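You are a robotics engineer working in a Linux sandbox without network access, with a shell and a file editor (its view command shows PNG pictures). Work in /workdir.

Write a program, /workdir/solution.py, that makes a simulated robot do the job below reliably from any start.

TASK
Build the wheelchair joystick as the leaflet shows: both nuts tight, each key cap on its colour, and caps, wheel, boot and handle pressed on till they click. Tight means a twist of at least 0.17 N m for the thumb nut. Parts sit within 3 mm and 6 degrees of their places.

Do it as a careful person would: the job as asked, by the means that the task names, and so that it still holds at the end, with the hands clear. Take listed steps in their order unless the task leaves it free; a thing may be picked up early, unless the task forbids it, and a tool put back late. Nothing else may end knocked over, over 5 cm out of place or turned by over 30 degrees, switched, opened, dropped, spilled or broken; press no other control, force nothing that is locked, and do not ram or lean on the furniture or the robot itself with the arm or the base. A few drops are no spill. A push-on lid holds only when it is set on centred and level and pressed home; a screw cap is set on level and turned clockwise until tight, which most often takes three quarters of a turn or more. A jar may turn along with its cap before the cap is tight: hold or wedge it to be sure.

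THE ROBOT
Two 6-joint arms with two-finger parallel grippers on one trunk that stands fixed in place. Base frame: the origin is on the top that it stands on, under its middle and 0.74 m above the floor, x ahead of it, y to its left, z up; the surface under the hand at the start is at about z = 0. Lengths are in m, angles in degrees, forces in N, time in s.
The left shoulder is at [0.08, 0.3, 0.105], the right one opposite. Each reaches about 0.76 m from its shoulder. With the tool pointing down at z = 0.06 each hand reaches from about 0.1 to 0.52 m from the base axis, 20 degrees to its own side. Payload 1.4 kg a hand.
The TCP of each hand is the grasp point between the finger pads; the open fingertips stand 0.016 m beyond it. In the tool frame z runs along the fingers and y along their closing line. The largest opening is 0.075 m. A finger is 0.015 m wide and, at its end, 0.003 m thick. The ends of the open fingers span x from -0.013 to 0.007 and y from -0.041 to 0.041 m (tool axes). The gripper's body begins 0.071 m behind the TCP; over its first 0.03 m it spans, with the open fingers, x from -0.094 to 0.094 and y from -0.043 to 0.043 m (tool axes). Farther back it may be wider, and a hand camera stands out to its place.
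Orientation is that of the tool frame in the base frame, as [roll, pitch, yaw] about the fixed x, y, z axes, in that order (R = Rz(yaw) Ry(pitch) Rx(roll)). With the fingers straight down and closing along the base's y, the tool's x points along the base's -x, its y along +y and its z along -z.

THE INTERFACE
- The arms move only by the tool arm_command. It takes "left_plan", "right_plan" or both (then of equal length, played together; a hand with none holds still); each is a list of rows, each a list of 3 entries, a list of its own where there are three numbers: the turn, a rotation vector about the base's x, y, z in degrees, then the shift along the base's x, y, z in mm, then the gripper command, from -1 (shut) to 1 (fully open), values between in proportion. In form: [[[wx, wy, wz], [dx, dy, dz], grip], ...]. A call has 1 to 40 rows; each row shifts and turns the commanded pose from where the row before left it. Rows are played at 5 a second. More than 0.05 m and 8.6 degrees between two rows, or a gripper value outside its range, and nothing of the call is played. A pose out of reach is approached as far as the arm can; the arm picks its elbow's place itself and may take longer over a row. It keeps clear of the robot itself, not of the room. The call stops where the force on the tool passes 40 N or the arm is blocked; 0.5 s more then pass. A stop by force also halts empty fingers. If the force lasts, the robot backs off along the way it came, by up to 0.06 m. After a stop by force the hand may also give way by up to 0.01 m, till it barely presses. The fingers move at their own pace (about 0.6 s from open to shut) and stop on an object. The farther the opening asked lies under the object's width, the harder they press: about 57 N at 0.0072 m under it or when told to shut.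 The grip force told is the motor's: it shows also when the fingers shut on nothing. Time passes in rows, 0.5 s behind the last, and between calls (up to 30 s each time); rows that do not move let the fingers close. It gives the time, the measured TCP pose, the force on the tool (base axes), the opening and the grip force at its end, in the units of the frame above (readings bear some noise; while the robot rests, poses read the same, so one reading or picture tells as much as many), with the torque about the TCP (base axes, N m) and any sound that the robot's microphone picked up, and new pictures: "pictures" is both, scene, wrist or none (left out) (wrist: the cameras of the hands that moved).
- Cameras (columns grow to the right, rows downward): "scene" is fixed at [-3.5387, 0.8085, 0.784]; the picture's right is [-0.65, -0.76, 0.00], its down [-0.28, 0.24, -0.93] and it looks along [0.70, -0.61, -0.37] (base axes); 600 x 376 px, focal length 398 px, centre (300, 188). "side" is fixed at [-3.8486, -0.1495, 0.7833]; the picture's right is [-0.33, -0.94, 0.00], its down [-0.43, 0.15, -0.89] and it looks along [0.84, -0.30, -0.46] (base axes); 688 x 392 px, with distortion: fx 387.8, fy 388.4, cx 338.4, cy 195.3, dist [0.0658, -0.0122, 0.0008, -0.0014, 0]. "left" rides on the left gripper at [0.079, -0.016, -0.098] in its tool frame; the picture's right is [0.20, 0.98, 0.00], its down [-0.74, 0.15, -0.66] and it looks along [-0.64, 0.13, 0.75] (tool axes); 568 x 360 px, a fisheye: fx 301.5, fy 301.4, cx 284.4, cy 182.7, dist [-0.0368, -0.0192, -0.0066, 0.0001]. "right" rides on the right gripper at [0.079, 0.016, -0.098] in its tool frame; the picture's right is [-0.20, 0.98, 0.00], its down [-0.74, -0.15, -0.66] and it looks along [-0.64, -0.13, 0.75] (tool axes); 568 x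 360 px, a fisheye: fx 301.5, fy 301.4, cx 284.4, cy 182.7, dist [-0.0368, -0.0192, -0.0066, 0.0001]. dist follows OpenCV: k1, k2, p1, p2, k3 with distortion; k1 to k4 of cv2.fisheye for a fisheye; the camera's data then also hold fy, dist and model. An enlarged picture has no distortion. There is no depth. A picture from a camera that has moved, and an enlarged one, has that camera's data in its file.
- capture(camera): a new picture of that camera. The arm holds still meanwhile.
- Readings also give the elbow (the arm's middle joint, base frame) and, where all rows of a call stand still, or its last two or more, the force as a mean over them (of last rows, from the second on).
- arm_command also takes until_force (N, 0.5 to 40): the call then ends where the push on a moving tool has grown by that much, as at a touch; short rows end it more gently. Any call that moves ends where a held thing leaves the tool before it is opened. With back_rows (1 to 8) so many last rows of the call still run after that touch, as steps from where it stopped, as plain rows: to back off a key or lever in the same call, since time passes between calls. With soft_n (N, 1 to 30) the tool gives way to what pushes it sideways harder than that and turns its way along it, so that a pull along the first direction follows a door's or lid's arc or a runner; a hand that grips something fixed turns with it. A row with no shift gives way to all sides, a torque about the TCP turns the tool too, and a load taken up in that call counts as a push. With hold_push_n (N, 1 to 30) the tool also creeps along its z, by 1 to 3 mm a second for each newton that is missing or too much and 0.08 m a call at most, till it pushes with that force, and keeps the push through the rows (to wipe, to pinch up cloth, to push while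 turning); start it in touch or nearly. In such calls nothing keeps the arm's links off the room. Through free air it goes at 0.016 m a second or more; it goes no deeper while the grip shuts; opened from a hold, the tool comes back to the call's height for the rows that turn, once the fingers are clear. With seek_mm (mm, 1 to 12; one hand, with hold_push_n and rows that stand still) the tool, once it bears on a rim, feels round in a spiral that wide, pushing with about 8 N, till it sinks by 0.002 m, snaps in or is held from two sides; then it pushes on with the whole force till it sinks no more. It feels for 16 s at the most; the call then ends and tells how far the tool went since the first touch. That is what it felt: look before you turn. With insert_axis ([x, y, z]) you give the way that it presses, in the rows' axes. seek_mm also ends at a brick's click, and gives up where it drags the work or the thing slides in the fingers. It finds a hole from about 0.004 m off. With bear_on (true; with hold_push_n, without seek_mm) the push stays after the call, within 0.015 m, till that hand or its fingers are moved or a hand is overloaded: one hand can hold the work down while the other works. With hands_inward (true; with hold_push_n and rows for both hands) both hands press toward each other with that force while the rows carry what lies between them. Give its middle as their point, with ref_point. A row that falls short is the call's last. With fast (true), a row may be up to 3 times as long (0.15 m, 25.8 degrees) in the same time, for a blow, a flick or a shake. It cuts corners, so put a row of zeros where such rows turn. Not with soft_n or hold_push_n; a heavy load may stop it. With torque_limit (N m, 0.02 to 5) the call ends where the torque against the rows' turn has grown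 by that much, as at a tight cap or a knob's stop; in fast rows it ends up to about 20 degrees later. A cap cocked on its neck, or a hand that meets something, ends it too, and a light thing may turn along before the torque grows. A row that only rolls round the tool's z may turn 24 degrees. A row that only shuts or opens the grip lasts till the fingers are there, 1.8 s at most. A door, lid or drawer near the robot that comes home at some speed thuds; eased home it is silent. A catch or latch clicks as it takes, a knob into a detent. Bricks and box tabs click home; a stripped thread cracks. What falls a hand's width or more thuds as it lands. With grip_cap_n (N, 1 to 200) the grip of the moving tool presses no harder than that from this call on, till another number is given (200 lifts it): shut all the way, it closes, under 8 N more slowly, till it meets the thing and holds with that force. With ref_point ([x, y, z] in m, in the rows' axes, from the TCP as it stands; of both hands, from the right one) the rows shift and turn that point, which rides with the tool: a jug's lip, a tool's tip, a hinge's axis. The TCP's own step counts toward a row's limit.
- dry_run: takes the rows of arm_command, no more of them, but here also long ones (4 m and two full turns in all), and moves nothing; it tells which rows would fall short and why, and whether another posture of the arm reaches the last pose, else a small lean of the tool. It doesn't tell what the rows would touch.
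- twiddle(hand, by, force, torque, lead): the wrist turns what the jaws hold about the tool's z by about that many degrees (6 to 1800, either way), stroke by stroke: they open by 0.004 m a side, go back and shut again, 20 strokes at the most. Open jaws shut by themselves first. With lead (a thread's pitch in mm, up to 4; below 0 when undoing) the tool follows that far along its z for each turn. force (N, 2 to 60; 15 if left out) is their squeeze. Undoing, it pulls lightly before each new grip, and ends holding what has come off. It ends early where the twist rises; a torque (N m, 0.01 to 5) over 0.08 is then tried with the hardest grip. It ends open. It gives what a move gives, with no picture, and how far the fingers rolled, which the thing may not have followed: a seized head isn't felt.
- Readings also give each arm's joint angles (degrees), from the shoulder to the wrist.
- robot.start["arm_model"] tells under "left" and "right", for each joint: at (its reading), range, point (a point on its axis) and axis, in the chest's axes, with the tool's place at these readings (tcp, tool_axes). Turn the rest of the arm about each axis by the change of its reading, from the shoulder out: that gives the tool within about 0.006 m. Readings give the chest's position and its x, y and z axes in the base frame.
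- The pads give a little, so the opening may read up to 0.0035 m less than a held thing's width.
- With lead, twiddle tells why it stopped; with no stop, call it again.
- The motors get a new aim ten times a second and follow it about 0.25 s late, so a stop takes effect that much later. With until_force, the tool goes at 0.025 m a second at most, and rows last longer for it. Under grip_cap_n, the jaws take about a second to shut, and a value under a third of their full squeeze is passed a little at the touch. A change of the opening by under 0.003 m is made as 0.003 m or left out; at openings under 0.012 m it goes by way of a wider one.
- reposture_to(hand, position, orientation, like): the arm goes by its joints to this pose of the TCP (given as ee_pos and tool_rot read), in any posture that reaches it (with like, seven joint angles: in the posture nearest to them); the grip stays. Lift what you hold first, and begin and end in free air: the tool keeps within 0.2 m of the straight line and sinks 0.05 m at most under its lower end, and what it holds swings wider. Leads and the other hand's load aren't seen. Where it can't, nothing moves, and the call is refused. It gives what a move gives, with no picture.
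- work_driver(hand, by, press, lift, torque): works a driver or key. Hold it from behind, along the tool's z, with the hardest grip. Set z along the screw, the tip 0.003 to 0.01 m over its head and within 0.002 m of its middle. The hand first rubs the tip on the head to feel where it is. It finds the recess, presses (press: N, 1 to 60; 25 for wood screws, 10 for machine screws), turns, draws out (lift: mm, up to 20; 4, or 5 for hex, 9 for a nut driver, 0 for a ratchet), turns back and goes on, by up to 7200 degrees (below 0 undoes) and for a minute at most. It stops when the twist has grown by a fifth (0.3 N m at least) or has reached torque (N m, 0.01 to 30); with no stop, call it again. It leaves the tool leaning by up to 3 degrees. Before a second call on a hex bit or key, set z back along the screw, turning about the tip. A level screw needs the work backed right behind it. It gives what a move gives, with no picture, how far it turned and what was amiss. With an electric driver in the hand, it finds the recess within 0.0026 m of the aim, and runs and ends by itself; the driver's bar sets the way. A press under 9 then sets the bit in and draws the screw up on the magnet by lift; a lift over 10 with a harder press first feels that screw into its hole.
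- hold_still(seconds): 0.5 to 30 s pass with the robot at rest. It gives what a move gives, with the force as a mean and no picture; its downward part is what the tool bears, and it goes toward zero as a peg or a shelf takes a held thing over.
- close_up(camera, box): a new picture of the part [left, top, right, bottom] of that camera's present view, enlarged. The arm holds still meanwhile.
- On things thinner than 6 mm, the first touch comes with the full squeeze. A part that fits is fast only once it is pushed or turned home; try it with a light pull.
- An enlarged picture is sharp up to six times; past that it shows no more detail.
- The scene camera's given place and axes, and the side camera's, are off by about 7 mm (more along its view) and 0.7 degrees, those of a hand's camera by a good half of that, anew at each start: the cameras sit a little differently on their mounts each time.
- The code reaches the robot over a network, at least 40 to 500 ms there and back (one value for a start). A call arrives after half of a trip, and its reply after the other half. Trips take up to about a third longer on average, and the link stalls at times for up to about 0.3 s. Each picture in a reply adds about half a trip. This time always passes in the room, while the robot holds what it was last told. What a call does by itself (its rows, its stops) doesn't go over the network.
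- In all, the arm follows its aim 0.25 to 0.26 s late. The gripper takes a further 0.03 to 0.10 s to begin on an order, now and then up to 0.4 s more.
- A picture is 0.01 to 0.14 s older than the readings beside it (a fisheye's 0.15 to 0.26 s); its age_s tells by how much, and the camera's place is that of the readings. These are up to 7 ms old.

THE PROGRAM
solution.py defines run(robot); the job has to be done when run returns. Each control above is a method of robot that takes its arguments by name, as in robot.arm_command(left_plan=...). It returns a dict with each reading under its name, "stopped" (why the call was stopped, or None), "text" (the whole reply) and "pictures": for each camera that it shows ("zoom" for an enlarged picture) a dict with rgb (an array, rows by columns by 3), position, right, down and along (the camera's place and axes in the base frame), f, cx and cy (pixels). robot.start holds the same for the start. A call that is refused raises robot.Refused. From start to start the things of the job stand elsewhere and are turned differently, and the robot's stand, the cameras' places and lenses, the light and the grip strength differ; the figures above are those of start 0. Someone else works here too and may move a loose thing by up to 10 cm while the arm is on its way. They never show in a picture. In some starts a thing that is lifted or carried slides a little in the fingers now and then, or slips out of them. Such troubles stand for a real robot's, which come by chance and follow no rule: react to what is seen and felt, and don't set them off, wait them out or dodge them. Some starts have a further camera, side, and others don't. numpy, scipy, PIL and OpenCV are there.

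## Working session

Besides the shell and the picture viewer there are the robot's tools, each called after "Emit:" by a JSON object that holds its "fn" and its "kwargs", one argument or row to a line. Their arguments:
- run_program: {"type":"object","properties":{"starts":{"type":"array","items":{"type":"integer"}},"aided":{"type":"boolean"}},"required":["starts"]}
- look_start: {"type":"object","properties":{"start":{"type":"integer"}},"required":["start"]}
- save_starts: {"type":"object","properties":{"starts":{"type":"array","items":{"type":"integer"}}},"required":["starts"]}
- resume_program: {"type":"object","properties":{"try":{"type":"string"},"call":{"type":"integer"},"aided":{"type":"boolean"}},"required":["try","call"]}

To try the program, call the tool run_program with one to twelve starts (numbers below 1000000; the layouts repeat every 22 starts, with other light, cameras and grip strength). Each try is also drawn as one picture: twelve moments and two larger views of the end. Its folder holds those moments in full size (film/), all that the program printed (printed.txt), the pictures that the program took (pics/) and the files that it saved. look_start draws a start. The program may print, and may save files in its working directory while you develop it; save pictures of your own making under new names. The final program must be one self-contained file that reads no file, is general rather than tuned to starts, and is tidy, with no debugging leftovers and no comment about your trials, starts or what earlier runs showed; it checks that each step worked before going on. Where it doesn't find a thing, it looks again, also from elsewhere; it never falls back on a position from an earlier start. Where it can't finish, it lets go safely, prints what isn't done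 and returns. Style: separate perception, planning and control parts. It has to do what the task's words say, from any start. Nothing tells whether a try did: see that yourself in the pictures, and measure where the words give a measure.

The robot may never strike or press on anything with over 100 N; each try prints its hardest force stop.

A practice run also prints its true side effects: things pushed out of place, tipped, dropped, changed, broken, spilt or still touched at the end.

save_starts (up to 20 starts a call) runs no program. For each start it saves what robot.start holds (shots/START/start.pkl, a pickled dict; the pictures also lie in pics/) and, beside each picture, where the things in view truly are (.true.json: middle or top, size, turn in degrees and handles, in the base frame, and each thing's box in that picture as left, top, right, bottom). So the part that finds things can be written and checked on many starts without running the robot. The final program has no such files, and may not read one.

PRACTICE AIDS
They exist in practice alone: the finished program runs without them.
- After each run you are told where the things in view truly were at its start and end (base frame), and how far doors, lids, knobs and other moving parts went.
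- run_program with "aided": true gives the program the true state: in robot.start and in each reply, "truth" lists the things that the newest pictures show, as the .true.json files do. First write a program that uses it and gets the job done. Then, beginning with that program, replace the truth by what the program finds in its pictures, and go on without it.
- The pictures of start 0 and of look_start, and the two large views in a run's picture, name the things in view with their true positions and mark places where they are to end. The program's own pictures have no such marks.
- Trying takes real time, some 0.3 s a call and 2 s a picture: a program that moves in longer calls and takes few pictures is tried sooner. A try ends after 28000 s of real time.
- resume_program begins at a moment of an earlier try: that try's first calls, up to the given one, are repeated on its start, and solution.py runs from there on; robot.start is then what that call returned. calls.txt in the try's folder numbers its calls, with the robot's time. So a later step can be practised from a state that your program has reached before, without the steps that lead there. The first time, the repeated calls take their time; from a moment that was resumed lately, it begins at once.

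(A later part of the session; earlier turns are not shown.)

View /tmp/a.png

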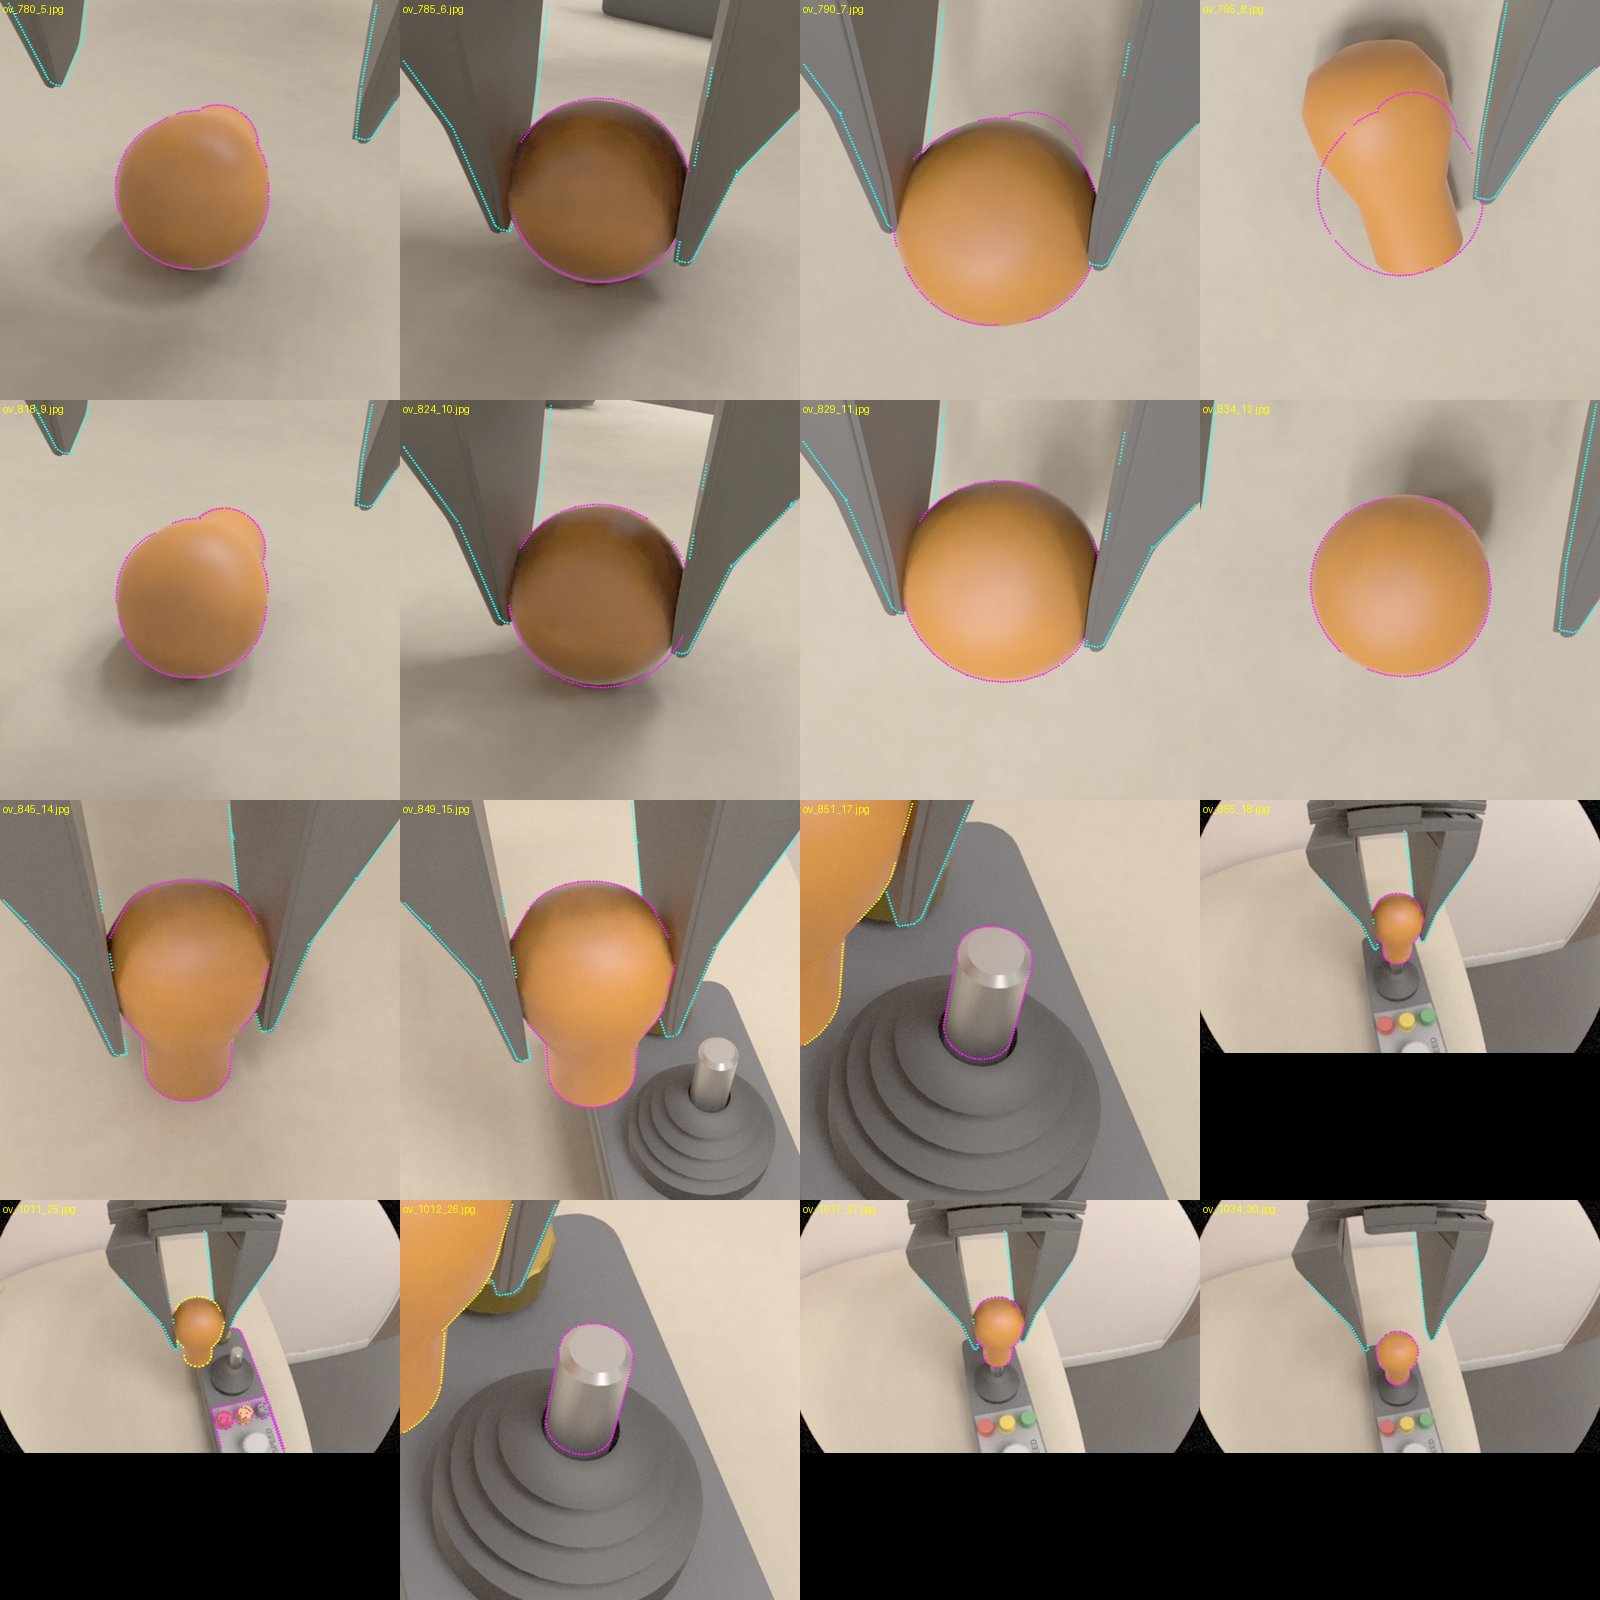

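```bash
cd /workdir && grep -n "leaflet" runs/031_start6/log.txt runs/033_start6/log.txt | cut -c1-220; cat src/f_planning.py src/f_planning2.py
```

```text
runs/033_start6/log.txt:64:[794]       TRUTH joystick leaflet [489.  86. 133.] yaw -43.000 tilt 0 moved [3. 8. 0.]
# ======================================================================================================================
# Planning: where a hand can be, and how it gets there
# ======================================================================================================================

TRAVEL_HEIGHT = 0.15
CARRY_HEIGHTS = (0.05, 0.08, 0.11)
LIMB_RADIUS = 0.045


def stance(arm, bearing, radius, height, lean=0.0, sway=0.0, roll=0.0):
    """A tool pose round an arm's base. The bearing counts toward the other arm, the roll away from it."""
    inward = -np.sign(arm.linkage.base[1])
    return (flat_pose(*arm.linkage.base[:2], bearing * inward, height) @ shift(radius) @ about("y", -lean)
            @ about("x", sway) @ DOWN @ about("z", roll * inward))


def reach(arm, tool, margin=2.0):
    """The motor angles for a tool pose, or None if a joint would come near its end or the elbow near straight."""
    angles = arm.calibration.motor_angles(tool)
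    if angles is None or angles[2] < arm.linkage.crank + (7 + 3 * margin) * DEG:
        return None
    low, high = arm.linkage.limits.T
    return angles if np.all((angles > low + margin * DEG) & (angles < high - margin * DEG)) else None


def straight(arm, start, end):
    """Motor angles along a straight line of the tool, or None if any of it is out of reach."""
    step = step_between(start, end)
    count = int(max(np.linalg.norm(step[3:]) / (12 * MM), np.linalg.norm(step[:3]) / (4 * DEG))) + 1
    path = [reach(arm, nudge(start, step * k / count), 0.0) for k in range(1, count + 1)]
    return None if any(angles is None for angles in path) else path


def least_gap(points, obstacles):
    middle = points.mean(0)
    size = np.linalg.norm(points - middle, axis=1).max()
    least = 0.05
    for pieces, frame in obstacles:
        local, centre = apply(inverse(frame), points), apply(inverse(frame), middle)
        for piece in pieces:
            if np.linalg.norm(centre - piece.centre) - piece.radius - size < least:
                near = local[np.linalg.norm(local - piece.centre, axis=1) < piece.radius + least]
                if len(near):
                    least = min(least, piece.gap(near).min())
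    return least


def gaps(world, arm, angles, points, ignore=()):
    """How far the arm, and these points that ride with its tool, are from the parts, the fixtures and the walls."""
    tool, joints, axes = arm.linkage.joints(angles + arm.calibration.error(angles))
    tool, joints = arm.calibration.foot @ tool, apply(arm.calibration.foot, joints)
    points = apply(tool, points)
    links = np.r_[np.linspace(joints[2], joints[3], 6),
                  [joints[4], joints[4] + 0.06 * axes[4], apply(tool, (-0.044, 0, -0.125))]]
    limbs = min(piece.gap(apply(inverse(frame), links)).min() for (piece,), frame in world.fixtures
                if piece is not world.pedestals[arm.name][0][0])
    return (least_gap(points, world.obstacles(arm, ignore)),
            min(least_gap(points, world.fixtures), limbs - LIMB_RADIUS),
            min(world.wall_gap(points), world.wall_gap(links[3:]) - LIMB_RADIUS))


def clearance(world, arm, angles, points, ignore=()):
    return min(gaps(world, arm, angles, points, ignore))


def raised(arm, tool, height=TRAVEL_HEIGHT):
    """The highest pose straight above the tool's that the arm reaches, up to a height."""
    best = tool
    for rise in np.arange(0.01, height - tool[2, 3] + 0.005, 0.01):
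        if reach(arm, shift(z=rise) @ tool) is None:
            break
        best = shift(z=rise) @ tool
    return best


def way_out(world, arm, margin):
    """Motor angles that take a hand which stands right by the leaflet along the sheet, away from its middle."""
    points = arm.outline_points()
    for (wedge,), frame in world.leaflet:
        side = np.sign(apply(inverse(frame), arm.aimed[:3, 3])[0] - wedge.centre[0])
        for length in np.arange(0, 0.25, 0.02):
            goal = pose(frame[:3, 0] * side * length) @ arm.aimed
            if least_gap(apply(goal, points), world.leaflet) > margin:
                return straight(arm, arm.aimed, goal) if length else None
    return None


def ways_over(arm, goal, height):
    """Paths of motor angles up to a height, across and down to a goal, each with the part that goes across."""
    top, over = raised(arm, arm.aimed, height), raised(arm, goal, height)
    up, down = straight(arm, arm.aimed, top) or [arm.aim_angles], straight(arm, over, goal)
    first, last = up[-1], reach(arm, over, 0.5)
    if down is None or last is None:
        return
    ways = [[first, last]]
    for swing, hub in itertools.product((0, 25, -25), ((0.22, 0.15, 5), (0.16, 0.21, 22))):
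        folded = arm.linkage.angles(stance(arm, 0, *hub))[1:5]
        ways.append([first, *(np.r_[end[0] + swing * DEG, folded, end[5]] for end in (first, last)), last])
    for way in ways if height == TRAVEL_HEIGHT else ways[:1]:
        across = [angles for a, b in zip(way, way[1:])
                  for angles in np.linspace(a, b, 2 + int(np.abs(b - a).max() / (4 * DEG)))]
        yield up + across + down, across


def routes(world, arm, goal, margin):
    """Paths of motor angles that take the tool to a goal, the better ones first. A load is carried low if it can be."""
    points, tight = arm.outline_points(), []
    low = CARRY_HEIGHTS if arm.held and not any(thing.lost for thing in world.things) else ()
    for height in (*low, TRAVEL_HEIGHT):
        for path, across in ways_over(arm, goal, height):
            room = np.array([(*gaps(world, arm, angles, points),
                              apply(arm.calibration.true_tool(angles), points)[:, 2].min() - 10 * MM)
                             for angles in across])
            if room.min() >= margin:
                yield path
            elif height == TRAVEL_HEIGHT and np.all(room.min(0) > np.minimum(1 * MM, room[0] - 2 * MM)):
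                tight.append((np.minimum(room.min(1), margin).mean() + room.min(), path))
    yield from (path for _, path in sorted(tight, key=lambda entry: -entry[0]))


def turning(arm, start, axis, degrees, drop=0.0, step=6.0):
    """Motor angles that turn the tool clockwise about an upright axis and sink it, as far as the arm reaches."""
    poses = (pose(axis - (0, 0, drop * share)) @ about("z", -degrees * share) @ pose(-axis) @ start
             for share in np.linspace(0, 1, 2 + int(abs(degrees) / step)))
    path = list(itertools.takewhile(lambda angles: angles is not None, (reach(arm, tool, 0.0) for tool in poses)))
    if len(path) < 2:
        raise Setback("a turn of the hand is out of reach")
    return path


HOVER = 16 * MM
UPRIGHT = [(yaw, 0) for yaw in ANY_YAW]
LEANING = [(yaw, lean) for lean in (12, 22, 32, 40, 47, -15, -28, -36, -42) for yaw in ANY_YAW]
RIGHTING = [(180, 33), (0, -33), (180, 26), (0, -26)]


class Grasp:
    """A way for an arm to take a thing: the tool's pose in the thing's frame, and the fingers' opening."""

    def __init__(self, arm, kind, grip, yaw, lean, spare=22 * MM):
        self.arm, self.grip, self.yaw, self.lean = arm, grip, yaw, lean
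        self.tool = grip.tool(yaw, lean)
        self.opening = min(grip.width + spare, OPEN)
        self.rise = HOVER + (0.0 if grip.astride else kind.high[2] - grip.tips[2])

    def righted(self, kind):
        """The same grasp of a lying part, in the frame of the part as it stands."""
        result = copy.copy(self)
        result.tool = inverse(kind.rest) @ self.tool
        return result


def above(tool, rise):
    """The pose from which the hand comes down to a tool pose; a leaning hand comes in part along its fingers."""
    way = unit((0, 0, 1) - tool[:3, 2])
    return pose(way * rise / way[2]) @ tool


def hand_room(world, grasp, tool, ignore):
    """The least clearance of a hand that comes down to a pose; negative if it cannot get there."""
    heights = (0, grasp.rise / 3, grasp.rise, grasp.rise + 8 * MM)
    stages = [reach(grasp.arm, above(tool, height)) for height in heights]
    if any(angles is None for angles in stages):
        return -1.0
    points = hand_points(grasp.opening)
    room = apply(tool, points[points[:, 2] < -20 * MM])[:, 2].min() - 2 * MM
    for angles in stages[:3]:
        if room > 0:
            room = min(room, clearance(world, grasp.arm, angles, points, ignore))
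    return room


def grasp_cost(world, thing, grasp, frame):
    """What speaks against taking a thing, or setting it down, in this way at a place; infinite if it cannot be done."""
    tool = frame @ grasp.tool
    room = hand_room(world, grasp, tool, world.group(thing))
    if room < 2.5 * MM:
        return np.inf
    angles = reach(grasp.arm, tool)
    stretch = max(1 - (angles[2] - grasp.arm.linkage.crank) / (35 * DEG), 0)
    return 3 * max(1 - room / (14 * MM), 0) ** 2 + abs(grasp.lean) / 25 + (angles[5] / (130 * DEG)) ** 2 + 2 * stretch


def grasps_for(world, thing, arms, ways):
    """The possible grasps of a thing where it stands, from (yaw, lean) pairs, each with its cost, the best first."""
    rated, kind = [], thing.kind
    for arm, (rank, grip), (yaw, lean) in itertools.product(arms, enumerate(kind.grips), ways):
        for spare, penalty in ((22 * MM, 0), (12 * MM, 0.7)) if yaw in grip.yaws else ():
            grasp = Grasp(arm, kind, grip, yaw, lean, spare)
            cost = grasp_cost(world, thing, grasp, thing.pose)
            rated.append((cost + penalty + 0.3 * rank + 1.5 * grip.astride, grasp))
            if cost < 1 + abs(lean) / 25:
                break
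    return sorted((entry for entry in rated if entry[0] < np.inf), key=lambda entry: entry[0])


BENCH_BEARINGS = range(-75, 40, 3)
ELBOW_ROOM = 0.16


def around(arm, bearing, radius, yaw=0.0):
    """A level pose on the table round an arm's base, turned by a yaw from pointing straight away from it."""
    return flat_pose(*arm.linkage.base[:2], bearing) @ flat_pose(radius, 0, yaw)


def polar(arm, frame):
    """A pose's bearing and radius round an arm's base, and its yaw from pointing straight away from it."""
    x, y = frame[:2, 3] - arm.linkage.base[:2]
    bearing = np.arctan2(y, x) / DEG
    return bearing, np.hypot(x, y), wrap(yaw_of(frame) - bearing)


def seating_ways(kind, yaw):
    """The ways to take a part from which it can be seated with the hand at a yaw in its frame."""
    return [way for way in UPRIGHT if not kind.period or (way[0] - yaw) % kind.period == 0]


def aligned(hold, step):
    """The hold of a part that repeats as it turns, renamed so that the hand has the step's yaw in the part's frame."""
    off = yaw_of(inverse(hold) @ DOWN) - step.yaw
    return hold @ about("z", off - (wrap(off, step.kind.period) if step.kind.period else 0))


def is_bench(world, frame):
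    """Whether the right arm can do every step with the case at this place."""
    arm = world.arms[0]
    _, radius, yaw = polar(arm, frame)
    if not 0.255 < radius < 0.325 or abs(yaw) > 27:
        return False
    works = [(x * MM, 0.064, roll) for x in STUDS for roll in (-80, -40, 0, 40, 80)] + [(0.03, 0.132, 0)]
    for x, height, roll in works:
        angles = reach(arm, levelled(frame) @ flat_pose(x, 0, roll, height - frame[2, 3]) @ DOWN, 1.0)
        if angles is None or clearance(world, arm, angles, hand_points(0.04), world.things) < 12 * MM:
            return False
    return True


def room_round(room_at, kind, frame):
    return room_at(apply(frame, kind.skin[::2])).min()


def benches(world):
    """Places at which to build, each with what speaks against it, the best first.

    A part by the arm's base is taken with the hand leaning outward, so the bench should not stand before it.
    """
    arm, room_at, rated = world.arms[0], world.free_space(world.built), []
    close = [bearing for bearing, radius, _ in (polar(arm, thing.pose) for thing in world.loose) if radius < 0.14]
    for bearing, radius, yaw in itertools.product(BENCH_BEARINGS, (0.265, 0.277, 0.29, 0.305), (0, -10, 10, -20, 20)):
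        frame = around(arm, bearing, radius, yaw)
        room = room_round(room_at, CASE, frame)
        if room > 16 * MM:
            cost = 6 * max(1 - room / (65 * MM), 0) ** 2 + (yaw / 25) ** 2 + max(bearing - 10, 0) / 40
            cost += sum(4 * max(1 - abs(other - bearing) / 45, 0) for other in close)
            rated.append((cost + abs(radius - 0.29) * 8, frame))
    return sorted(rated, key=lambda entry: entry[0])


def spots(world, arm, thing, kind):
    """Free places within an arm's easy reach, each with what speaks against it, the best first."""
    room_at, rated = world.free_space(world.group(thing)), []
    for bearing, radius in itertools.product(range(-100, 100, 4), np.arange(0.22, 0.41, 0.02)):
        place = around(arm, bearing, radius)
        if room_at(place[:3, 3]) < 25 * MM:
            continue
        for yaw in range(-180, 180, 20 if kind.long else 30):
            frame = place @ about("z", yaw)
            room = room_round(room_at, kind, frame)
            if room > (13 if kind.long else 16) * MM:
                cost = 4 * max(1 - room / (55 * MM), 0) ** 2 + ((radius - 0.3) / 0.09) ** 2
                cost += 0.7 * distance(frame, thing.pose) + ((yaw / 70) ** 2 if kind in (CASE, COVER, BOARD) else 0)
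                rated.append((cost, frame))
    return sorted(rated, key=lambda entry: entry[0])


class Station:
    """Where a thing may be put: the kind that it stands as there, rated places, and a test that a place must pass."""

    def __init__(self, kind, places, test=None):
        self.kind, self.places = kind, places
        self.passes = functools.lru_cache(maxsize=None)(lambda index: test is None or test(places[index][1]))

    def best_place(self, world, thing, grasp):
        """The best place at which the thing can be set down in a grasp, with its cost."""
        best, tried = (np.inf, None), 0
        for index, (cost, frame) in enumerate(self.places):
            if cost >= best[0] or tried > (25 if best[1] is not None else 150):
                break
            angles = reach(grasp.arm, frame @ grasp.tool, 5.0)
            if angles is not None and cost + (angles[5] / (130 * DEG)) ** 2 < best[0] and self.passes(index):
                tried += 1
                best = min(best, (cost + grasp_cost(world, thing, grasp, frame), frame), key=lambda entry: entry[0])
        return best

    def transfers(self, world, thing):
        """Ways to take the thing with either arm and set it down here: grasp, grasp as set down, and place."""
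        for ways in (UPRIGHT, LEANING) if self.kind is thing.kind else (RIGHTING,):
            options = []
            for arm in world.arms:
                for cost, grasp in grasps_for(world, thing, [arm], ways)[:12]:
                    if sum(option[1].arm is arm for option in options) < 3:
                        setting = grasp if self.kind is thing.kind else grasp.righted(thing.kind)
                        total, frame = self.best_place(world, thing, setting)
                        options += [(cost + total, grasp, setting, frame)] * (frame is not None)
            yield from (option[1:] for option in sorted(options, key=lambda option: option[0]))


def offers(world, thing, grasps, frame):
    """Whether one of these grasps would work well with the thing at a place."""
    return any(grasp_cost(world, thing, grasp, frame) < 2.0 for grasp in grasps)


def stations(world, thing, ways):
    """Where to move a thing so that the right hand can take it in one of these ways; the case goes on to a bench.

    Each station lies a stage farther from that goal than the one before; they end at the stage that it has reached.
    """
    right, kind = world.arms[0], thing.kind
    if kind is CASE:
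        yield Station(CASE, benches(world), functools.partial(is_bench, world))
    wanted = [(right, kind.upright, ways)] + [(right, kind, RIGHTING)] * (kind is not kind.upright)
    for stage, (arm, standing, how) in enumerate(wanted + [(arm, kind, UPRIGHT) for arm in world.arms]):
        grasps = [Grasp(arm, standing, standing.grips[0], yaw, lean) for yaw, lean in how
                  if yaw in standing.grips[0].yaws]
        test = functools.partial(offers, world, thing, grasps)
        if (stage or kind is CASE) and test(thing.pose):
            return
        yield Station(standing, spots(world, arm, thing, standing), test)


def clearings(world, thing, ways):
    """What keeps a thing from being moved on: parts, each with a station at which it is out of the way."""
    def far_from(places, *frames):
        return [entry for entry in places if all(distance(entry[1], frame) > ELBOW_ROOM for frame in frames)]

    empty, case = world.with_only(thing), world.part(CASE)
    plans = (plan for station in stations(empty, thing, ways) for plan in station.transfers(empty, thing))
    for grasp, setting, place in itertools.islice(plans, 3):
        for other in (other for other in world.loose if other is not thing):
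            pair = world.with_only(thing, other)
            if (grasp_cost(pair, thing, grasp, thing.pose) + grasp_cost(pair, thing, setting, place) == np.inf
                    or room_round(pair.free_space(world.group(thing)), thing.kind, place) < 18 * MM):
                for arm in world.arms:
                    yield other, Station(other.kind, far_from(spots(world, arm, other, other.kind), thing.pose, place))
    if thing is not case and distance(case.pose, thing.pose) < 2 * ELBOW_ROOM:
        yield case, Station(CASE, far_from(benches(world), case.pose, thing.pose), functools.partial(is_bench, world))
```

```bash
cd /workdir && cat src/e_finding.py src/e_world.py; cat dev/harness.py
```

```text
# ======================================================================================================================
# Perception: finding the parts
# ======================================================================================================================

CELL = 2.5 * MM
EMPHASIS = np.array([0.5, 1, 1], np.float32)  # Brightness counts less than hue, since shadows change it.
WORK_AREA = np.array([(-0.06, -0.92), (0.76, 0.74)])


class Thing:
    """A part on the table.

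    It is built once it is in its seat, fast once it has clicked or is tight, and lost while its place is not known.
    """

    def __init__(self, kind, frame, lost=False):
        self.kind, self.pose, self.built, self.fast, self.lost = kind, frame, kind is CASE, False, lost

    def lose(self, frame):
        """Notes that the thing got away near a pose. The case takes along what is built on it."""
        self.lost = True
        if self.kind is not CASE:
            self.pose, self.built = frame, False

    @property
    def body(self):
        return self.kind.pieces, self.pose

    @property
    def middle(self):
        return apply(self.pose, (self.kind.low + self.kind.high) / 2)

    def covers(self, points, margin=0.0):
        """Which points lie in the thing's box, widened by a margin."""
        local = apply(inverse(self.pose), points)
        return np.all((local > self.kind.low - margin) & (local < self.kind.high + margin), axis=-1)


class Chart:
    """The table as a set of pictures shows it, drawn from above on a grid."""

    def __init__(self, pictures, blinds, area=WORK_AREA):
        self.pictures, self.low = pictures, area[0]
        self.places = np.stack(np.meshgrid(*(np.arange(a, b, CELL) for a, b in area.T), indexing="ij"), axis=-1)
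        self.clear = [self.clear_view(picture, blinds) for picture in pictures]
        self.levels = {}

    @staticmethod
    def clear_view(picture, blinds):
        """A coarse mask of the pixels that show neither the hand nor one of the blinds."""
        grid = np.mgrid[2:picture.size[0]:4, 2:picture.size[1]:4].T
        pixels = grid.reshape(-1, 2)
        depth = first_hits(picture.riders + blinds, picture.camera[:3, 3], picture.rays(pixels))[0]
        mask = (np.isinf(depth) & picture.inside(pixels, 0)).reshape(grid.shape[:2]).astype(np.uint8)
        return cv2.erode(mask, np.ones((3, 3))) > 0

    def samples(self, height):
        """For each picture: the cells that it shows at a height, their pixels, and how much they count."""
        places = np.c_[self.places.reshape(-1, 2), np.full(self.places[..., 0].size, height)]
        for picture, clear in zip(self.pictures, self.clear):
            eye = picture.camera[:3, 3]
            squares = np.sum((places - eye) ** 2, axis=1)
            cells = np.flatnonzero(squares < (2.3 * (eye[2] - height)) ** 2)
            pixels = picture.pixels(places[cells])
            keep = picture.inside(pixels)
            cells, pixels = cells[keep], pixels[keep].round().astype(int)
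            keep = clear[tuple(np.minimum(pixels[:, ::-1] // 4, np.array(clear.shape) - 1).T)]
            yield picture, cells[keep], tuple(pixels[keep, ::-1].T), (0.06 / squares[cells[keep]]) ** 2

    def level(self, height):
        """Each cell's mean colour at a height; cells that no picture shows look like bare table."""
        if height not in self.levels:
            total, weight = np.zeros((self.places[..., 0].size, 3)), np.full((self.places[..., 0].size, 1), 1e-6)
            for picture, cells, pixels, weights in self.samples(height):
                total[cells] += (picture.colours[pixels] - OPPONENT @ TABLE) * weights[:, None]
                weight[cells, 0] += weights
            self.levels[height] = (total / weight).reshape(*self.places.shape[:2], 3).astype(np.float32)
        return self.levels[height]

    def bare(self):
        """Which cells were seen as bare table, and which were seen at all."""
        votes, views = np.zeros((2, self.places[..., 0].size))
        for picture, cells, pixels, _ in self.samples(0.0):
            votes[cells] += picture.table_top()[pixels]
            views[cells] += 1
        return (votes > 0.3 * views).reshape(self.places.shape[:2]), (views > 0).reshape(self.places.shape[:2])

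    def candidates(self, kind, count):
        """The poses at which the chart looks most like a part, each with its likeness."""
        stride = 2 if kind.high[0] > 0.015 else 1
        image = cv2.blur(self.level(kind.level), (stride, stride))[::stride, ::stride] * EMPHASIS
        layers = cv2.split(image)
        energy = sum(layer ** 2 for layer in layers)
        best, best_yaw = np.full(energy.shape, -9.0), np.zeros(energy.shape)
        colours, weights = top_view(kind, stride * CELL)
        for yaw in np.arange(0, max(kind.period, 1), 7.5 if kind.long else 18):
            spin = cv2.getRotationMatrix2D((len(weights) // 2,) * 2, float(yaw), 1)
            pattern, mask = (cv2.warpAffine(layer, spin, weights.shape) for layer in (colours * EMPHASIS, weights))
            mask /= mask.sum()
            pattern -= np.tensordot(mask, pattern, 2)
            shared = sum(cv2.filter2D(layer, -1, pattern[..., c] * mask) for c, layer in enumerate(layers))
            variance = cv2.filter2D(energy, -1, mask) - sum(cv2.filter2D(layer, -1, mask) ** 2 for layer in layers)
            likeness = (2 * shared - variance) / np.sum(pattern ** 2 * mask[..., None])
            best_yaw[likeness > best] = yaw
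            best = np.maximum(best, likeness)
        peaks = np.argwhere((best == cv2.dilate(best, np.ones((9, 9)))) & (best > 0.15))
        peaks = sorted(map(tuple, peaks), key=lambda peak: -best[peak])[:count]
        return [(flat_pose(*self.places[::stride, ::stride][peak], best_yaw[peak]), best[peak]) for peak in peaks]


@functools.lru_cache(maxsize=None)
def top_view(kind, cell):
    """A part's colours from above as they differ from the table's, and weights for it and for a ring round it."""
    half = int(np.linalg.norm(kind.corners[:, :2], axis=1).max() / cell) + 8
    side = (np.arange(4 * (2 * half + 1)) - 1.5 - 4 * half) * cell / 4
    places = np.stack(np.meshgrid(side, side, [0], indexing="ij"), axis=-1).reshape(-1, 3)
    pieces = [piece for piece in kind.pieces if piece.points[:, 2].min() < kind.level + 8 * MM]
    eye = np.array([0, 0, 5.0])
    depth, colours, _ = first_hits([(pieces, np.eye(4))], eye, unit(places - eye))
    layers = np.c_[(colours - TABLE) @ OPPONENT.T, np.isfinite(depth)].astype(np.float32)
    layers = cv2.resize(layers.reshape(len(side), len(side), 4), (2 * half + 1,) * 2, interpolation=cv2.INTER_AREA)
    inside = layers[..., 3]
    gap = 1 + int(kind.level / (7 * MM))
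    outer, inner = (cv2.dilate(inside, cv2.getStructuringElement(cv2.MORPH_ELLIPSE, (2 * k + 1,) * 2))
                    for k in (gap + 3, gap))
    return cv2.GaussianBlur(layers[..., :3], (0, 0), 0.8), inside + (outer - inner) * inside.sum() / (outer - inner).sum()


def best_views(pictures, frame, kind, count):
    """The nearest pictures that show a part."""
    points = apply(frame, np.r_[kind.box * 0.6, [(kind.low + kind.high) / 2]])
    rated = []
    for picture in pictures:
        eye = picture.camera[:3, 3]
        seen = picture.inside(picture.pixels(points), 6)
        seen &= np.isinf(first_hits(picture.riders, eye, unit(points - eye))[0])
        if seen.mean() > 0.5 and np.linalg.norm(points[-1] - eye) < 0.6:
            rated.append((np.linalg.norm(points[-1] - eye) / seen.mean(), picture))
    return [picture for _, picture in sorted(rated, key=lambda entry: entry[0])[:count]]


def verify(pictures, kind, frame, others):
    """Fits a part near a rough pose, and turned end for end if that may be so."""
    views = best_views(pictures, frame, kind, 5)
    starts = [frame, nudge(frame, (0, 0, np.pi, 0, 0, 0))] if kind.period == 360 else [frame]
    searches = np.array([16, 12, 9, 6, 4, 3, 2, 1.5][0 if kind.high[2] > 0.03 else 3:]) * MM
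    fits = [fit_outline(views, kind.pieces, start, (0.5, 0.5, 8, 8, 8, 3), others, searches) for start in starts]
    return max(fits, key=lambda fit: fit.length)


def find(chart, kinds, known):
    """The best supported sighting of a part, in any of its ways to rest, that is none of the known things."""
    def taken(place):
        return any(thing.covers((*place[:2, 3], thing.middle[2])) for thing in known)

    best = (0.9, None)
    for kind in kinds:
        for frame, likeness in chart.candidates(kind, 6):
            if likeness + 0.9 <= best[0] or taken(frame):
                continue
            fit = verify(chart.pictures, kind, frame, [thing.body for thing in known])
            log("   candidate", kind.name, frame[:3, 3] / MM, likeness, fit.support, fit.length / MM, fit.pose[2, 3] / MM)  # DEBUG
            if fit.good(0.35) and likeness + fit.support > best[0] and not taken(fit.pose):
                best = likeness + fit.support, Thing(kind, fit.pose)
    return best[1]


def refit(picture, kind, frame, others, spread):
    """Fits a part that stands level within a millimetre or two of a pose."""
    return fit_outline([picture], kind.pieces, levelled(frame), spread, others + picture.riders,
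                       np.array([2, 1, 0.6]) * MM)


def follow_up(picture, kind, frame, others):
    """Fits a part that may have shifted by some millimetres. Its height and lean are let go last."""
    rough = fit_outline([picture], kind.pieces, levelled(frame), (0.03, 0.03, 3, 4, 4, 0.03), others + picture.riders,
                        np.array([6, 4, 2]) * MM)
    return fit_outline([picture], kind.pieces, rough.pose, (0.3, 0.3, 2, 2, 2, 0.3), others + picture.riders,
                       np.array([1.2, 1, 0.6]) * MM)


def refit_in_hand(picture, kind, hold, others, lifted):
    """A held part's pose in the tool's frame.

    One camera cannot tell a small part's shift along the pads from a shift downward. But while the part stands on the
    table only the first can happen, and once it is lifted only the second; a big part may then also pitch.
    """
    level = about("z", yaw_of(picture.tool @ about("z", 90)) - 90)
    big = kind.long or kind.high[2] > 30 * MM
    spread = (0.2, 4, 0.4, 1.5, 0.3, 3) if lifted and big else (0.2, 0.3, 0.4, 0.05, 0.3, 3) if lifted else (
        0.2, 0.3, 0.4, 1.5, 0.3, 0.1)

    def fitted(drop, pitch):
        start = nudge(picture.tool, np.r_[level[:3, 1] * pitch * DEG, 0, 0, -drop * MM]) @ hold
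        fit = fit_outline([picture], kind.pieces, start, spread, others + [picture.hand],
                          np.array([3, 2, 1, 0.6]) * MM, level)
        fit.pose = inverse(picture.tool) @ fit.pose
        return fit

    firm = fitted(0, 0)
    starts = itertools.product((0, 5, 10, 15), (0, -6, 6) if big else (0,)) if lifted and firm.support < 0.85 else ()
    slid = max((fitted(*start) for start in starts), key=lambda fit: fit.merit, default=firm)
    log("   in hand", kind.name, "firm", step_between(hold, firm.pose) / U, firm.support, "slid", step_between(hold, slid.pose) / U, slid.support)  # DEBUG
    return slid if slid.good(max(firm.support + 0.15, 0.6)) else firm


def find_spigot(picture, pieces, seat, others):
    """The seat's pose as the pin on it shows it."""
    fit = fit_outline([picture], pieces, seat, (0.01, 0.01, 0.01, 1.2, 1.2, 0.1), others + picture.riders,
                      np.array([2.5, 1.5, 1, 0.6]) * MM)
    log("   spigot", step_between(seat, fit.pose)[3:] / MM, fit.support, fit.weakest, fit.length / MM); show(picture, pieces, fit)  # DEBUG
    return fit.pose if fit.good(0.5, 8 * MM) else seat


def merged(things):
    """One kind made of several things as they stand, in the frame of the first."""
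    pieces = [Piece(apply(inverse(things[0].pose) @ thing.pose, piece.points) / MM, piece.colour, piece.traced)
              for thing in things for piece in thing.kind.pieces]
    return Kind("joystick", pieces, 360, [], 43 if any(thing.kind is COVER for thing in things) else 15)


def pocket_contrast(pictures, frame):
    """How strongly the pictures show walls across the floor of a case, at the end where its pocket belongs."""
    floor, steps = apply(frame, np.mgrid[6:55, -8:9:2, 7:8].reshape(3, -1).T * MM), [0.0]
    for picture in pictures:
        eye, pixels = picture.camera[:3, 3], picture.pixels(floor)
        depth = first_hits([(CASE.pieces, frame), *picture.riders], eye, unit(floor - eye))[0]
        seen = picture.inside(pixels, 4) & (depth > np.linalg.norm(floor - eye, axis=1))
        profile = np.where(seen, picture.sample(pixels)[:, 0], np.nan).reshape(49, -1).mean(1)
        steps += [step for step in np.abs(np.diff(np.log(profile[::2] + 0.02), 2)) if np.isfinite(step)]
    return np.mean(steps)


def rest_on_table(thing, pictures, others):
    """Fits a thing again now that the table's height is known well."""
    views = best_views(pictures, thing.pose, thing.kind, 6)
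    place = thing.pose[:3, 3]
    if views:
        place = views[0].on_level(views[0].pixels(place), 0.0)[0]
    thing.pose = fit_outline(views, thing.kind.pieces, flat_pose(*place[:2], yaw_of(thing.pose)),
                             (0.05, 0.05, 5, 4, 4, 0.3), others, np.array([4, 3, 2, 1.5]) * MM).pose
    if thing.kind is CASE:
        turned = thing.pose @ about("z", 180)
        if pocket_contrast(views, turned) > max(2 * pocket_contrast(views, thing.pose), 0.05):
            thing.pose = turned


def anchors_of(things, pictures):
    """Points of known height on the parts, with the ray to them in every picture that shows them well."""
    anchors = []
    for thing in things:
        kind, others = thing.kind, [other.body for other in things if other is not thing]
        ends = (-0.06, 0.06) if kind.long else (0.0,)
        marks = np.array([(x, 0, kind.level) for x in ends])
        rays = [[] for _ in marks]
        for picture in best_views(pictures, thing.pose, kind, 12):
            fit = fit_outline([picture], kind.pieces, thing.pose, (0.2, 0.2, 0.3, 1.5, 1.5, 0.5), others,
                              np.array([2, 1.5, 1]) * MM)
            for mark, own in zip(apply(fit.pose, marks), rays):
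                if fit.good(0.7, 25 * MM) and picture.inside(picture.pixels(mark), 12)[0]:
                    own.append((pictures.index(picture), unit(apply(inverse(picture.camera), mark))))
        anchors += [((*mark[:2], kind.level), own) for mark, own in zip(apply(thing.pose, marks), rays) if len(own) > 1]
    return anchors


WALL_GAP = 20 * MM


class World:
    """What is known of the table top."""

    def __init__(self, arms):
        self.arms, self.things = arms, []
        post = [Piece(lathe([(55, 0), (55, 600)], sides=12), DARK, False)]
        self.mast = (post, np.eye(4))
        self.pedestals = {arm.name: ([Piece(lathe([(38, 0), (50, 85), (50, 125), (35, 160)], sides=12), DARK, False)],
                                     shift(*arm.linkage.base[:2])) for arm in arms}
        self.leaflet = []
        self.places = self.bare = None
        self.edges = np.array([(1.0, 0.0, -2.0)])

    @property
    def fixtures(self):
        return [self.mast, *self.pedestals.values(), *self.leaflet]

    @property
    def built(self):
        return sorted((thing for thing in self.things if thing.built), key=lambda thing: thing.kind is not CASE)

    @property
    def loose(self):
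        return [thing for thing in self.things if not thing.built and not thing.lost]

    def bodies(self, *but):
        return [thing.body for thing in self.built + self.loose if thing not in but]

    def part(self, kind):
        return next(thing for thing in self.things if thing.kind.upright is kind)

    def with_only(self, *things):
        """The same table with no loose parts on it but these."""
        result = copy.copy(self)
        result.things = [thing for thing in self.things if thing.built or thing in things]
        return result

    def group(self, thing):
        """What moves along with a thing."""
        return self.built if thing.built else [thing]

    def sight(self, thing):
        """The shape by which a thing is seen, and the things in that shape: a covered case is seen with all on it."""
        if thing.kind is CASE and self.part(COVER).built:
            return merged(self.built), self.built
        return thing.kind, [thing]

    def move(self, thing, frame):
        change = frame @ inverse(thing.pose)
        for moved in self.group(thing):
            moved.pose = frame if moved is thing else change @ moved.pose

    def obstacles(self, arm, ignore=()):
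        """The parts that an arm may meet, and the other hand; that is parked before this one moves."""
        others = [(hand_model(round(OPEN / MM)), other.tool) for other in self.arms if other is not arm and other.parked]
        return others + self.bodies(*(self.group(arm.held) if arm.held else ()), *ignore)

    def footprint(self, thing, margin=0.0):
        return thing.covers(np.dstack([self.places, np.full(self.places.shape[:2], thing.middle[2])]), margin)

    def learn_table(self, chart):
        """Notes where the table top is bare but for the parts, and the edges beyond which there may be a wall."""
        bare, seen = chart.bare()
        self.places = chart.places
        for thing in self.built + self.loose:
            bare |= self.footprint(thing, 6 * MM + 0.7 * min(thing.kind.high[2], 0.04)) & seen
        broad = cv2.morphologyEx(cv2.medianBlur(bare.astype(np.uint8), 5), cv2.MORPH_OPEN, np.ones((9, 9)))
        patch = cv2.connectedComponents(broad)[1]
        self.bare = patch == 1 + np.bincount(patch.ravel())[1:].argmax()
        edges = ConvexHull(self.places[self.bare]).equations
        self.edges = edges[edges[:, 0] > -0.5]

    def wall_gap(self, points):
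        return WALL_GAP - (points[:, :2] @ self.edges[:, :2].T + self.edges[:, 2]).max()

    def free_space(self, ignore=()):
        """A function that tells how far points on the table are from anything on it and from its edge."""
        free = self.bare.copy()
        for thing in self.built + self.loose:
            if thing not in ignore:
                free &= ~self.footprint(thing)
        room = cv2.distanceTransform(np.pad(free, 1).astype(np.uint8), cv2.DIST_L2, 5) * CELL

        def room_at(points):
            cells = np.clip((points[..., :2] - self.places[0, 0]) / CELL + 1.5, 0, np.array(room.shape) - 1).astype(int)
            return room[cells[..., 0], cells[..., 1]]

        return room_at


def find_leaflet(landmarks):
    """The leaning leaflet, as a wedge that surely holds it, from the landmarks printed on it."""
    points = landmarks[(landmarks[:, 2] > 0.015) & (landmarks[:, 2] < 0.28) & (landmarks[:, 0] > 0.1)
                       & (np.linalg.norm(landmarks[:, :2], axis=1) < 1.0)]
    lean, best = np.tan(LEAFLET_LEAN * DEG), (12, None)
    for yaw in np.arange(0, 360, 0.5):
        local = apply(about("z", -yaw), points)
        depth = local[:, 1] - lean * local[:, 2]
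        together = np.abs(depth - depth[:, None]) < 6 * MM
        count = (together & (depth > 0.1)).sum(1)
        if len(points) and count.max() > best[0]:
            on = together[count.argmax()]
            best = count.max(), (yaw, np.median(depth[on]), np.sort(local[on, 0]))
    if best[1] is None:
        return []
    yaw, depth, sideways = best[1]
    middle = np.median(sideways)
    sideways = sideways[np.abs(sideways - middle) < 0.75 * LEAFLET_WIDTH]
    low, high = sideways[1] - 0.01, sideways[-2] + 0.01
    ends = np.array([min(low, high - LEAFLET_WIDTH), max(high, low + LEAFLET_WIDTH)]) / MM
    wedge = Piece([(x, y, z) for x in ends for y, z in ((-3, 0), (133, 268), (196, 0))], PALE, False)
    return [([wedge], about("z", yaw) @ shift(y=depth))]


# ---- development harness (not in the final file)
import os, pickle, time, traceback, glob, json
cv2.setNumThreads(1)
np.set_printoptions(precision=2, suppress=True, linewidth=250)
U = np.repeat([DEG, MM], 3)
_LOG = {'f': None, 'n': 0}
def log(*a):
    s = ' '.join(f'{x:.3f}' if isinstance(x, (float, np.floating)) else str(x) for x in a)
    if _LOG['f']: _LOG['f'].write(f"[{_LOG['n']}] {s}\n"); _LOG['f'].flush()
    elif not _LOG.get('quiet'): print(s)
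def note(arm):
    r = arm.reply
    extra = {k: v for k, v in r.items() if not k.startswith(('left_', 'right_', 'chest', 'left j', 'right j')) and k not in ('head pan, tilt', 'text', 'pictures', 'truth', 'clock', 'stopped', 'arm_model')}
    return f"t={r['clock']} z={arm.tool[2,3]/MM:.1f} lag={step_between(arm.aim, arm.told)/U} F={arm.read('force')} Tz={arm.read('wrist_torque')} w={arm.width/MM:.0f} gf={arm.read('grasp_force')} stop={r['stopped']} {extra or ''}"
class Recorder:
    def __init__(s, robot, first=0):
        s.robot, s.start, s.Refused = robot, robot.start, robot.Refused
        s.f = open('calls.pkl', 'wb'); _LOG['f'] = open('log.txt', 'w'); _LOG['n'] = first; s.truth = {}
        pickle.dump(('start', {}, robot.start), s.f); s.last = robot.start
    def watch(s, r):
        used = set()
        gap = lambda t: min([np.linalg.norm(e[0] - np.array(t['centre']) / MM) for e in s.truth.get(t['name'], [])], default=0)
        for t in sorted(r.get('truth', []), key=gap) if isinstance(r, dict) else []:
            if 'ball' in t['name']: continue
            c = np.array(t['centre']) / MM; same = s.truth.setdefault(t['name'], [])
            many = 3 if 'cap' in t['name'] else 2 if 'nut' in t['name'] else 1
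            near = min((e for e in same if id(e) not in used), key=lambda e: np.linalg.norm(e[0] - c), default=None)
            if near is None or (len(same) < many and np.linalg.norm(near[0] - c) > 10): same.append([c, t['yaw'], t['tilt']]); used.add(id(same[-1])); continue
            used.add(id(near))
            if np.linalg.norm(near[0] - c) > 0.7 or abs(near[2] - t['tilt']) > 1.5 or abs(wrap(near[1] - t['yaw'])) > 1.5:
                log('      TRUTH', t['name'], c, 'yaw', t['yaw'], 'tilt', t['tilt'], 'moved', c - near[0]); near[:] = c, t['yaw'], t['tilt']
    def __getattr__(s, name):
        def call(**k):
            _LOG['n'] += 1
            r = getattr(s.robot, name)(**k); s.last = r
            pickle.dump((name, k, r), s.f); s.f.flush()
            s.watch(r)
            return r
        return call
class Replay:
    class Refused(Exception): pass
    def __init__(s, folder):
        s.f = open(folder + '/calls.pkl', 'rb'); s.start = pickle.load(s.f)[2]
    def __getattr__(s, name):
        def call(**k):
            n, _, r = pickle.load(s.f); _LOG['n'] += 1; s.last = r
            if n != name: raise EOFError(f'replay diverged at {_LOG["n"]}: {n} vs {name}')
            return r
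        return call
def calls(folder):
    f = open(folder + '/calls.pkl', 'rb')
    while True:
        try: yield pickle.load(f)
        except EOFError: return
ALLKINDS = lambda: {v.name: v for v in list(globals().values()) + list(CAPS.values()) + [k for v in globals().values() if isinstance(v, dict) for l in v.values() if isinstance(l, (list, tuple)) for k in l] if isinstance(v, Kind)}
class _P(pickle.Pickler):
    def persistent_id(s, o):
        if isinstance(o, Kind): return ('kind', o.name)
        if isinstance(o, (Recorder, Replay)): return ('robot', 0)
        if isinstance(o, type) and globals().get(o.__name__) is o: return ('class', o.__name__)
        if isinstance(o, dict) and 'pictures' in o and o['pictures']: return ('reply', {k: v for k, v in o.items() if k != 'pictures'})
def dump_state(job, name=None):
    name = name or f"state_{_LOG['n']}.pkl"
    with open(name, 'wb') as f: _P(f).dump(job)
    log('STATE', name)
def load_state(path, robot):
    class L(pickle.Unpickler):
        def persistent_load(s, i): return {'kind': lambda: ALLKINDS()[i[1]], 'robot': lambda: robot, 'class': lambda: globals()[i[1]], 'reply': lambda: i[1]}[i[0]]()
    return L(open(path, 'rb')).load()
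def resume(robot, path):
    job = load_state('/workdir/runs/' + path, Recorder(robot, int(path.split('_')[-1][:-4])))
    for a in job.arms: a.pushed = np.zeros(3)
    for t in job.world.things: t.__dict__.setdefault('fast', False)
    return job
def truth(job, *names):
    r = job.right.robot.last
    return [(t['name'], t['centre'], t['yaw'], t['tilt'], t['foot_top_z']) for t in r.get('truth', []) if not names or any(n in t['name'] for n in names)]
def overlay(pic,scene,gain=1.6,up=1,all_=False):
    im=(255*(pic.rgb/255.)**(1/gain)).astype('uint8'); im=cv2.resize(im,None,fx=up,fy=up,interpolation=cv2.INTER_CUBIC)
    for k,(pieces,fr) in enumerate(scene):
        if all_:
            for pc in pieces:
                a,b=pc.outline(apply(inverse(fr),pic.camera[:3,3]))
                for p,q in zip(a,b):
                    uv=(pic.pixels(apply(fr,np.linspace(p,q,6)))+.5)*up-.5; cv2.polylines(im,[np.int32(np.clip(uv,-3e3,3e3)*16)],False,(255,0,255),1,cv2.LINE_AA,4)
        else:
            P=visible_outline(pic,pieces,fr,scene[:k]+scene[k+1:])[0]
            if len(P):
                for u in (pic.pixels(P)+.5)*up-.5: cv2.circle(im,tuple(np.int32(u*16)),12,[(255,0,255),(0,255,255),(255,255,0),(0,255,0)][k%4],-1,cv2.LINE_AA,4)
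    return im

def show(pic,pieces,fit):
    if _LOG['f']:
        _LOG['k']=_LOG.get('k',0)+1
        cv2.imwrite(f"ov_{_LOG['n']}_{_LOG['k']}.jpg",overlay(pic,[(pieces,fit.pose)]+[r for r in pic.riders if r[0] is not pieces])[...,::-1])
```

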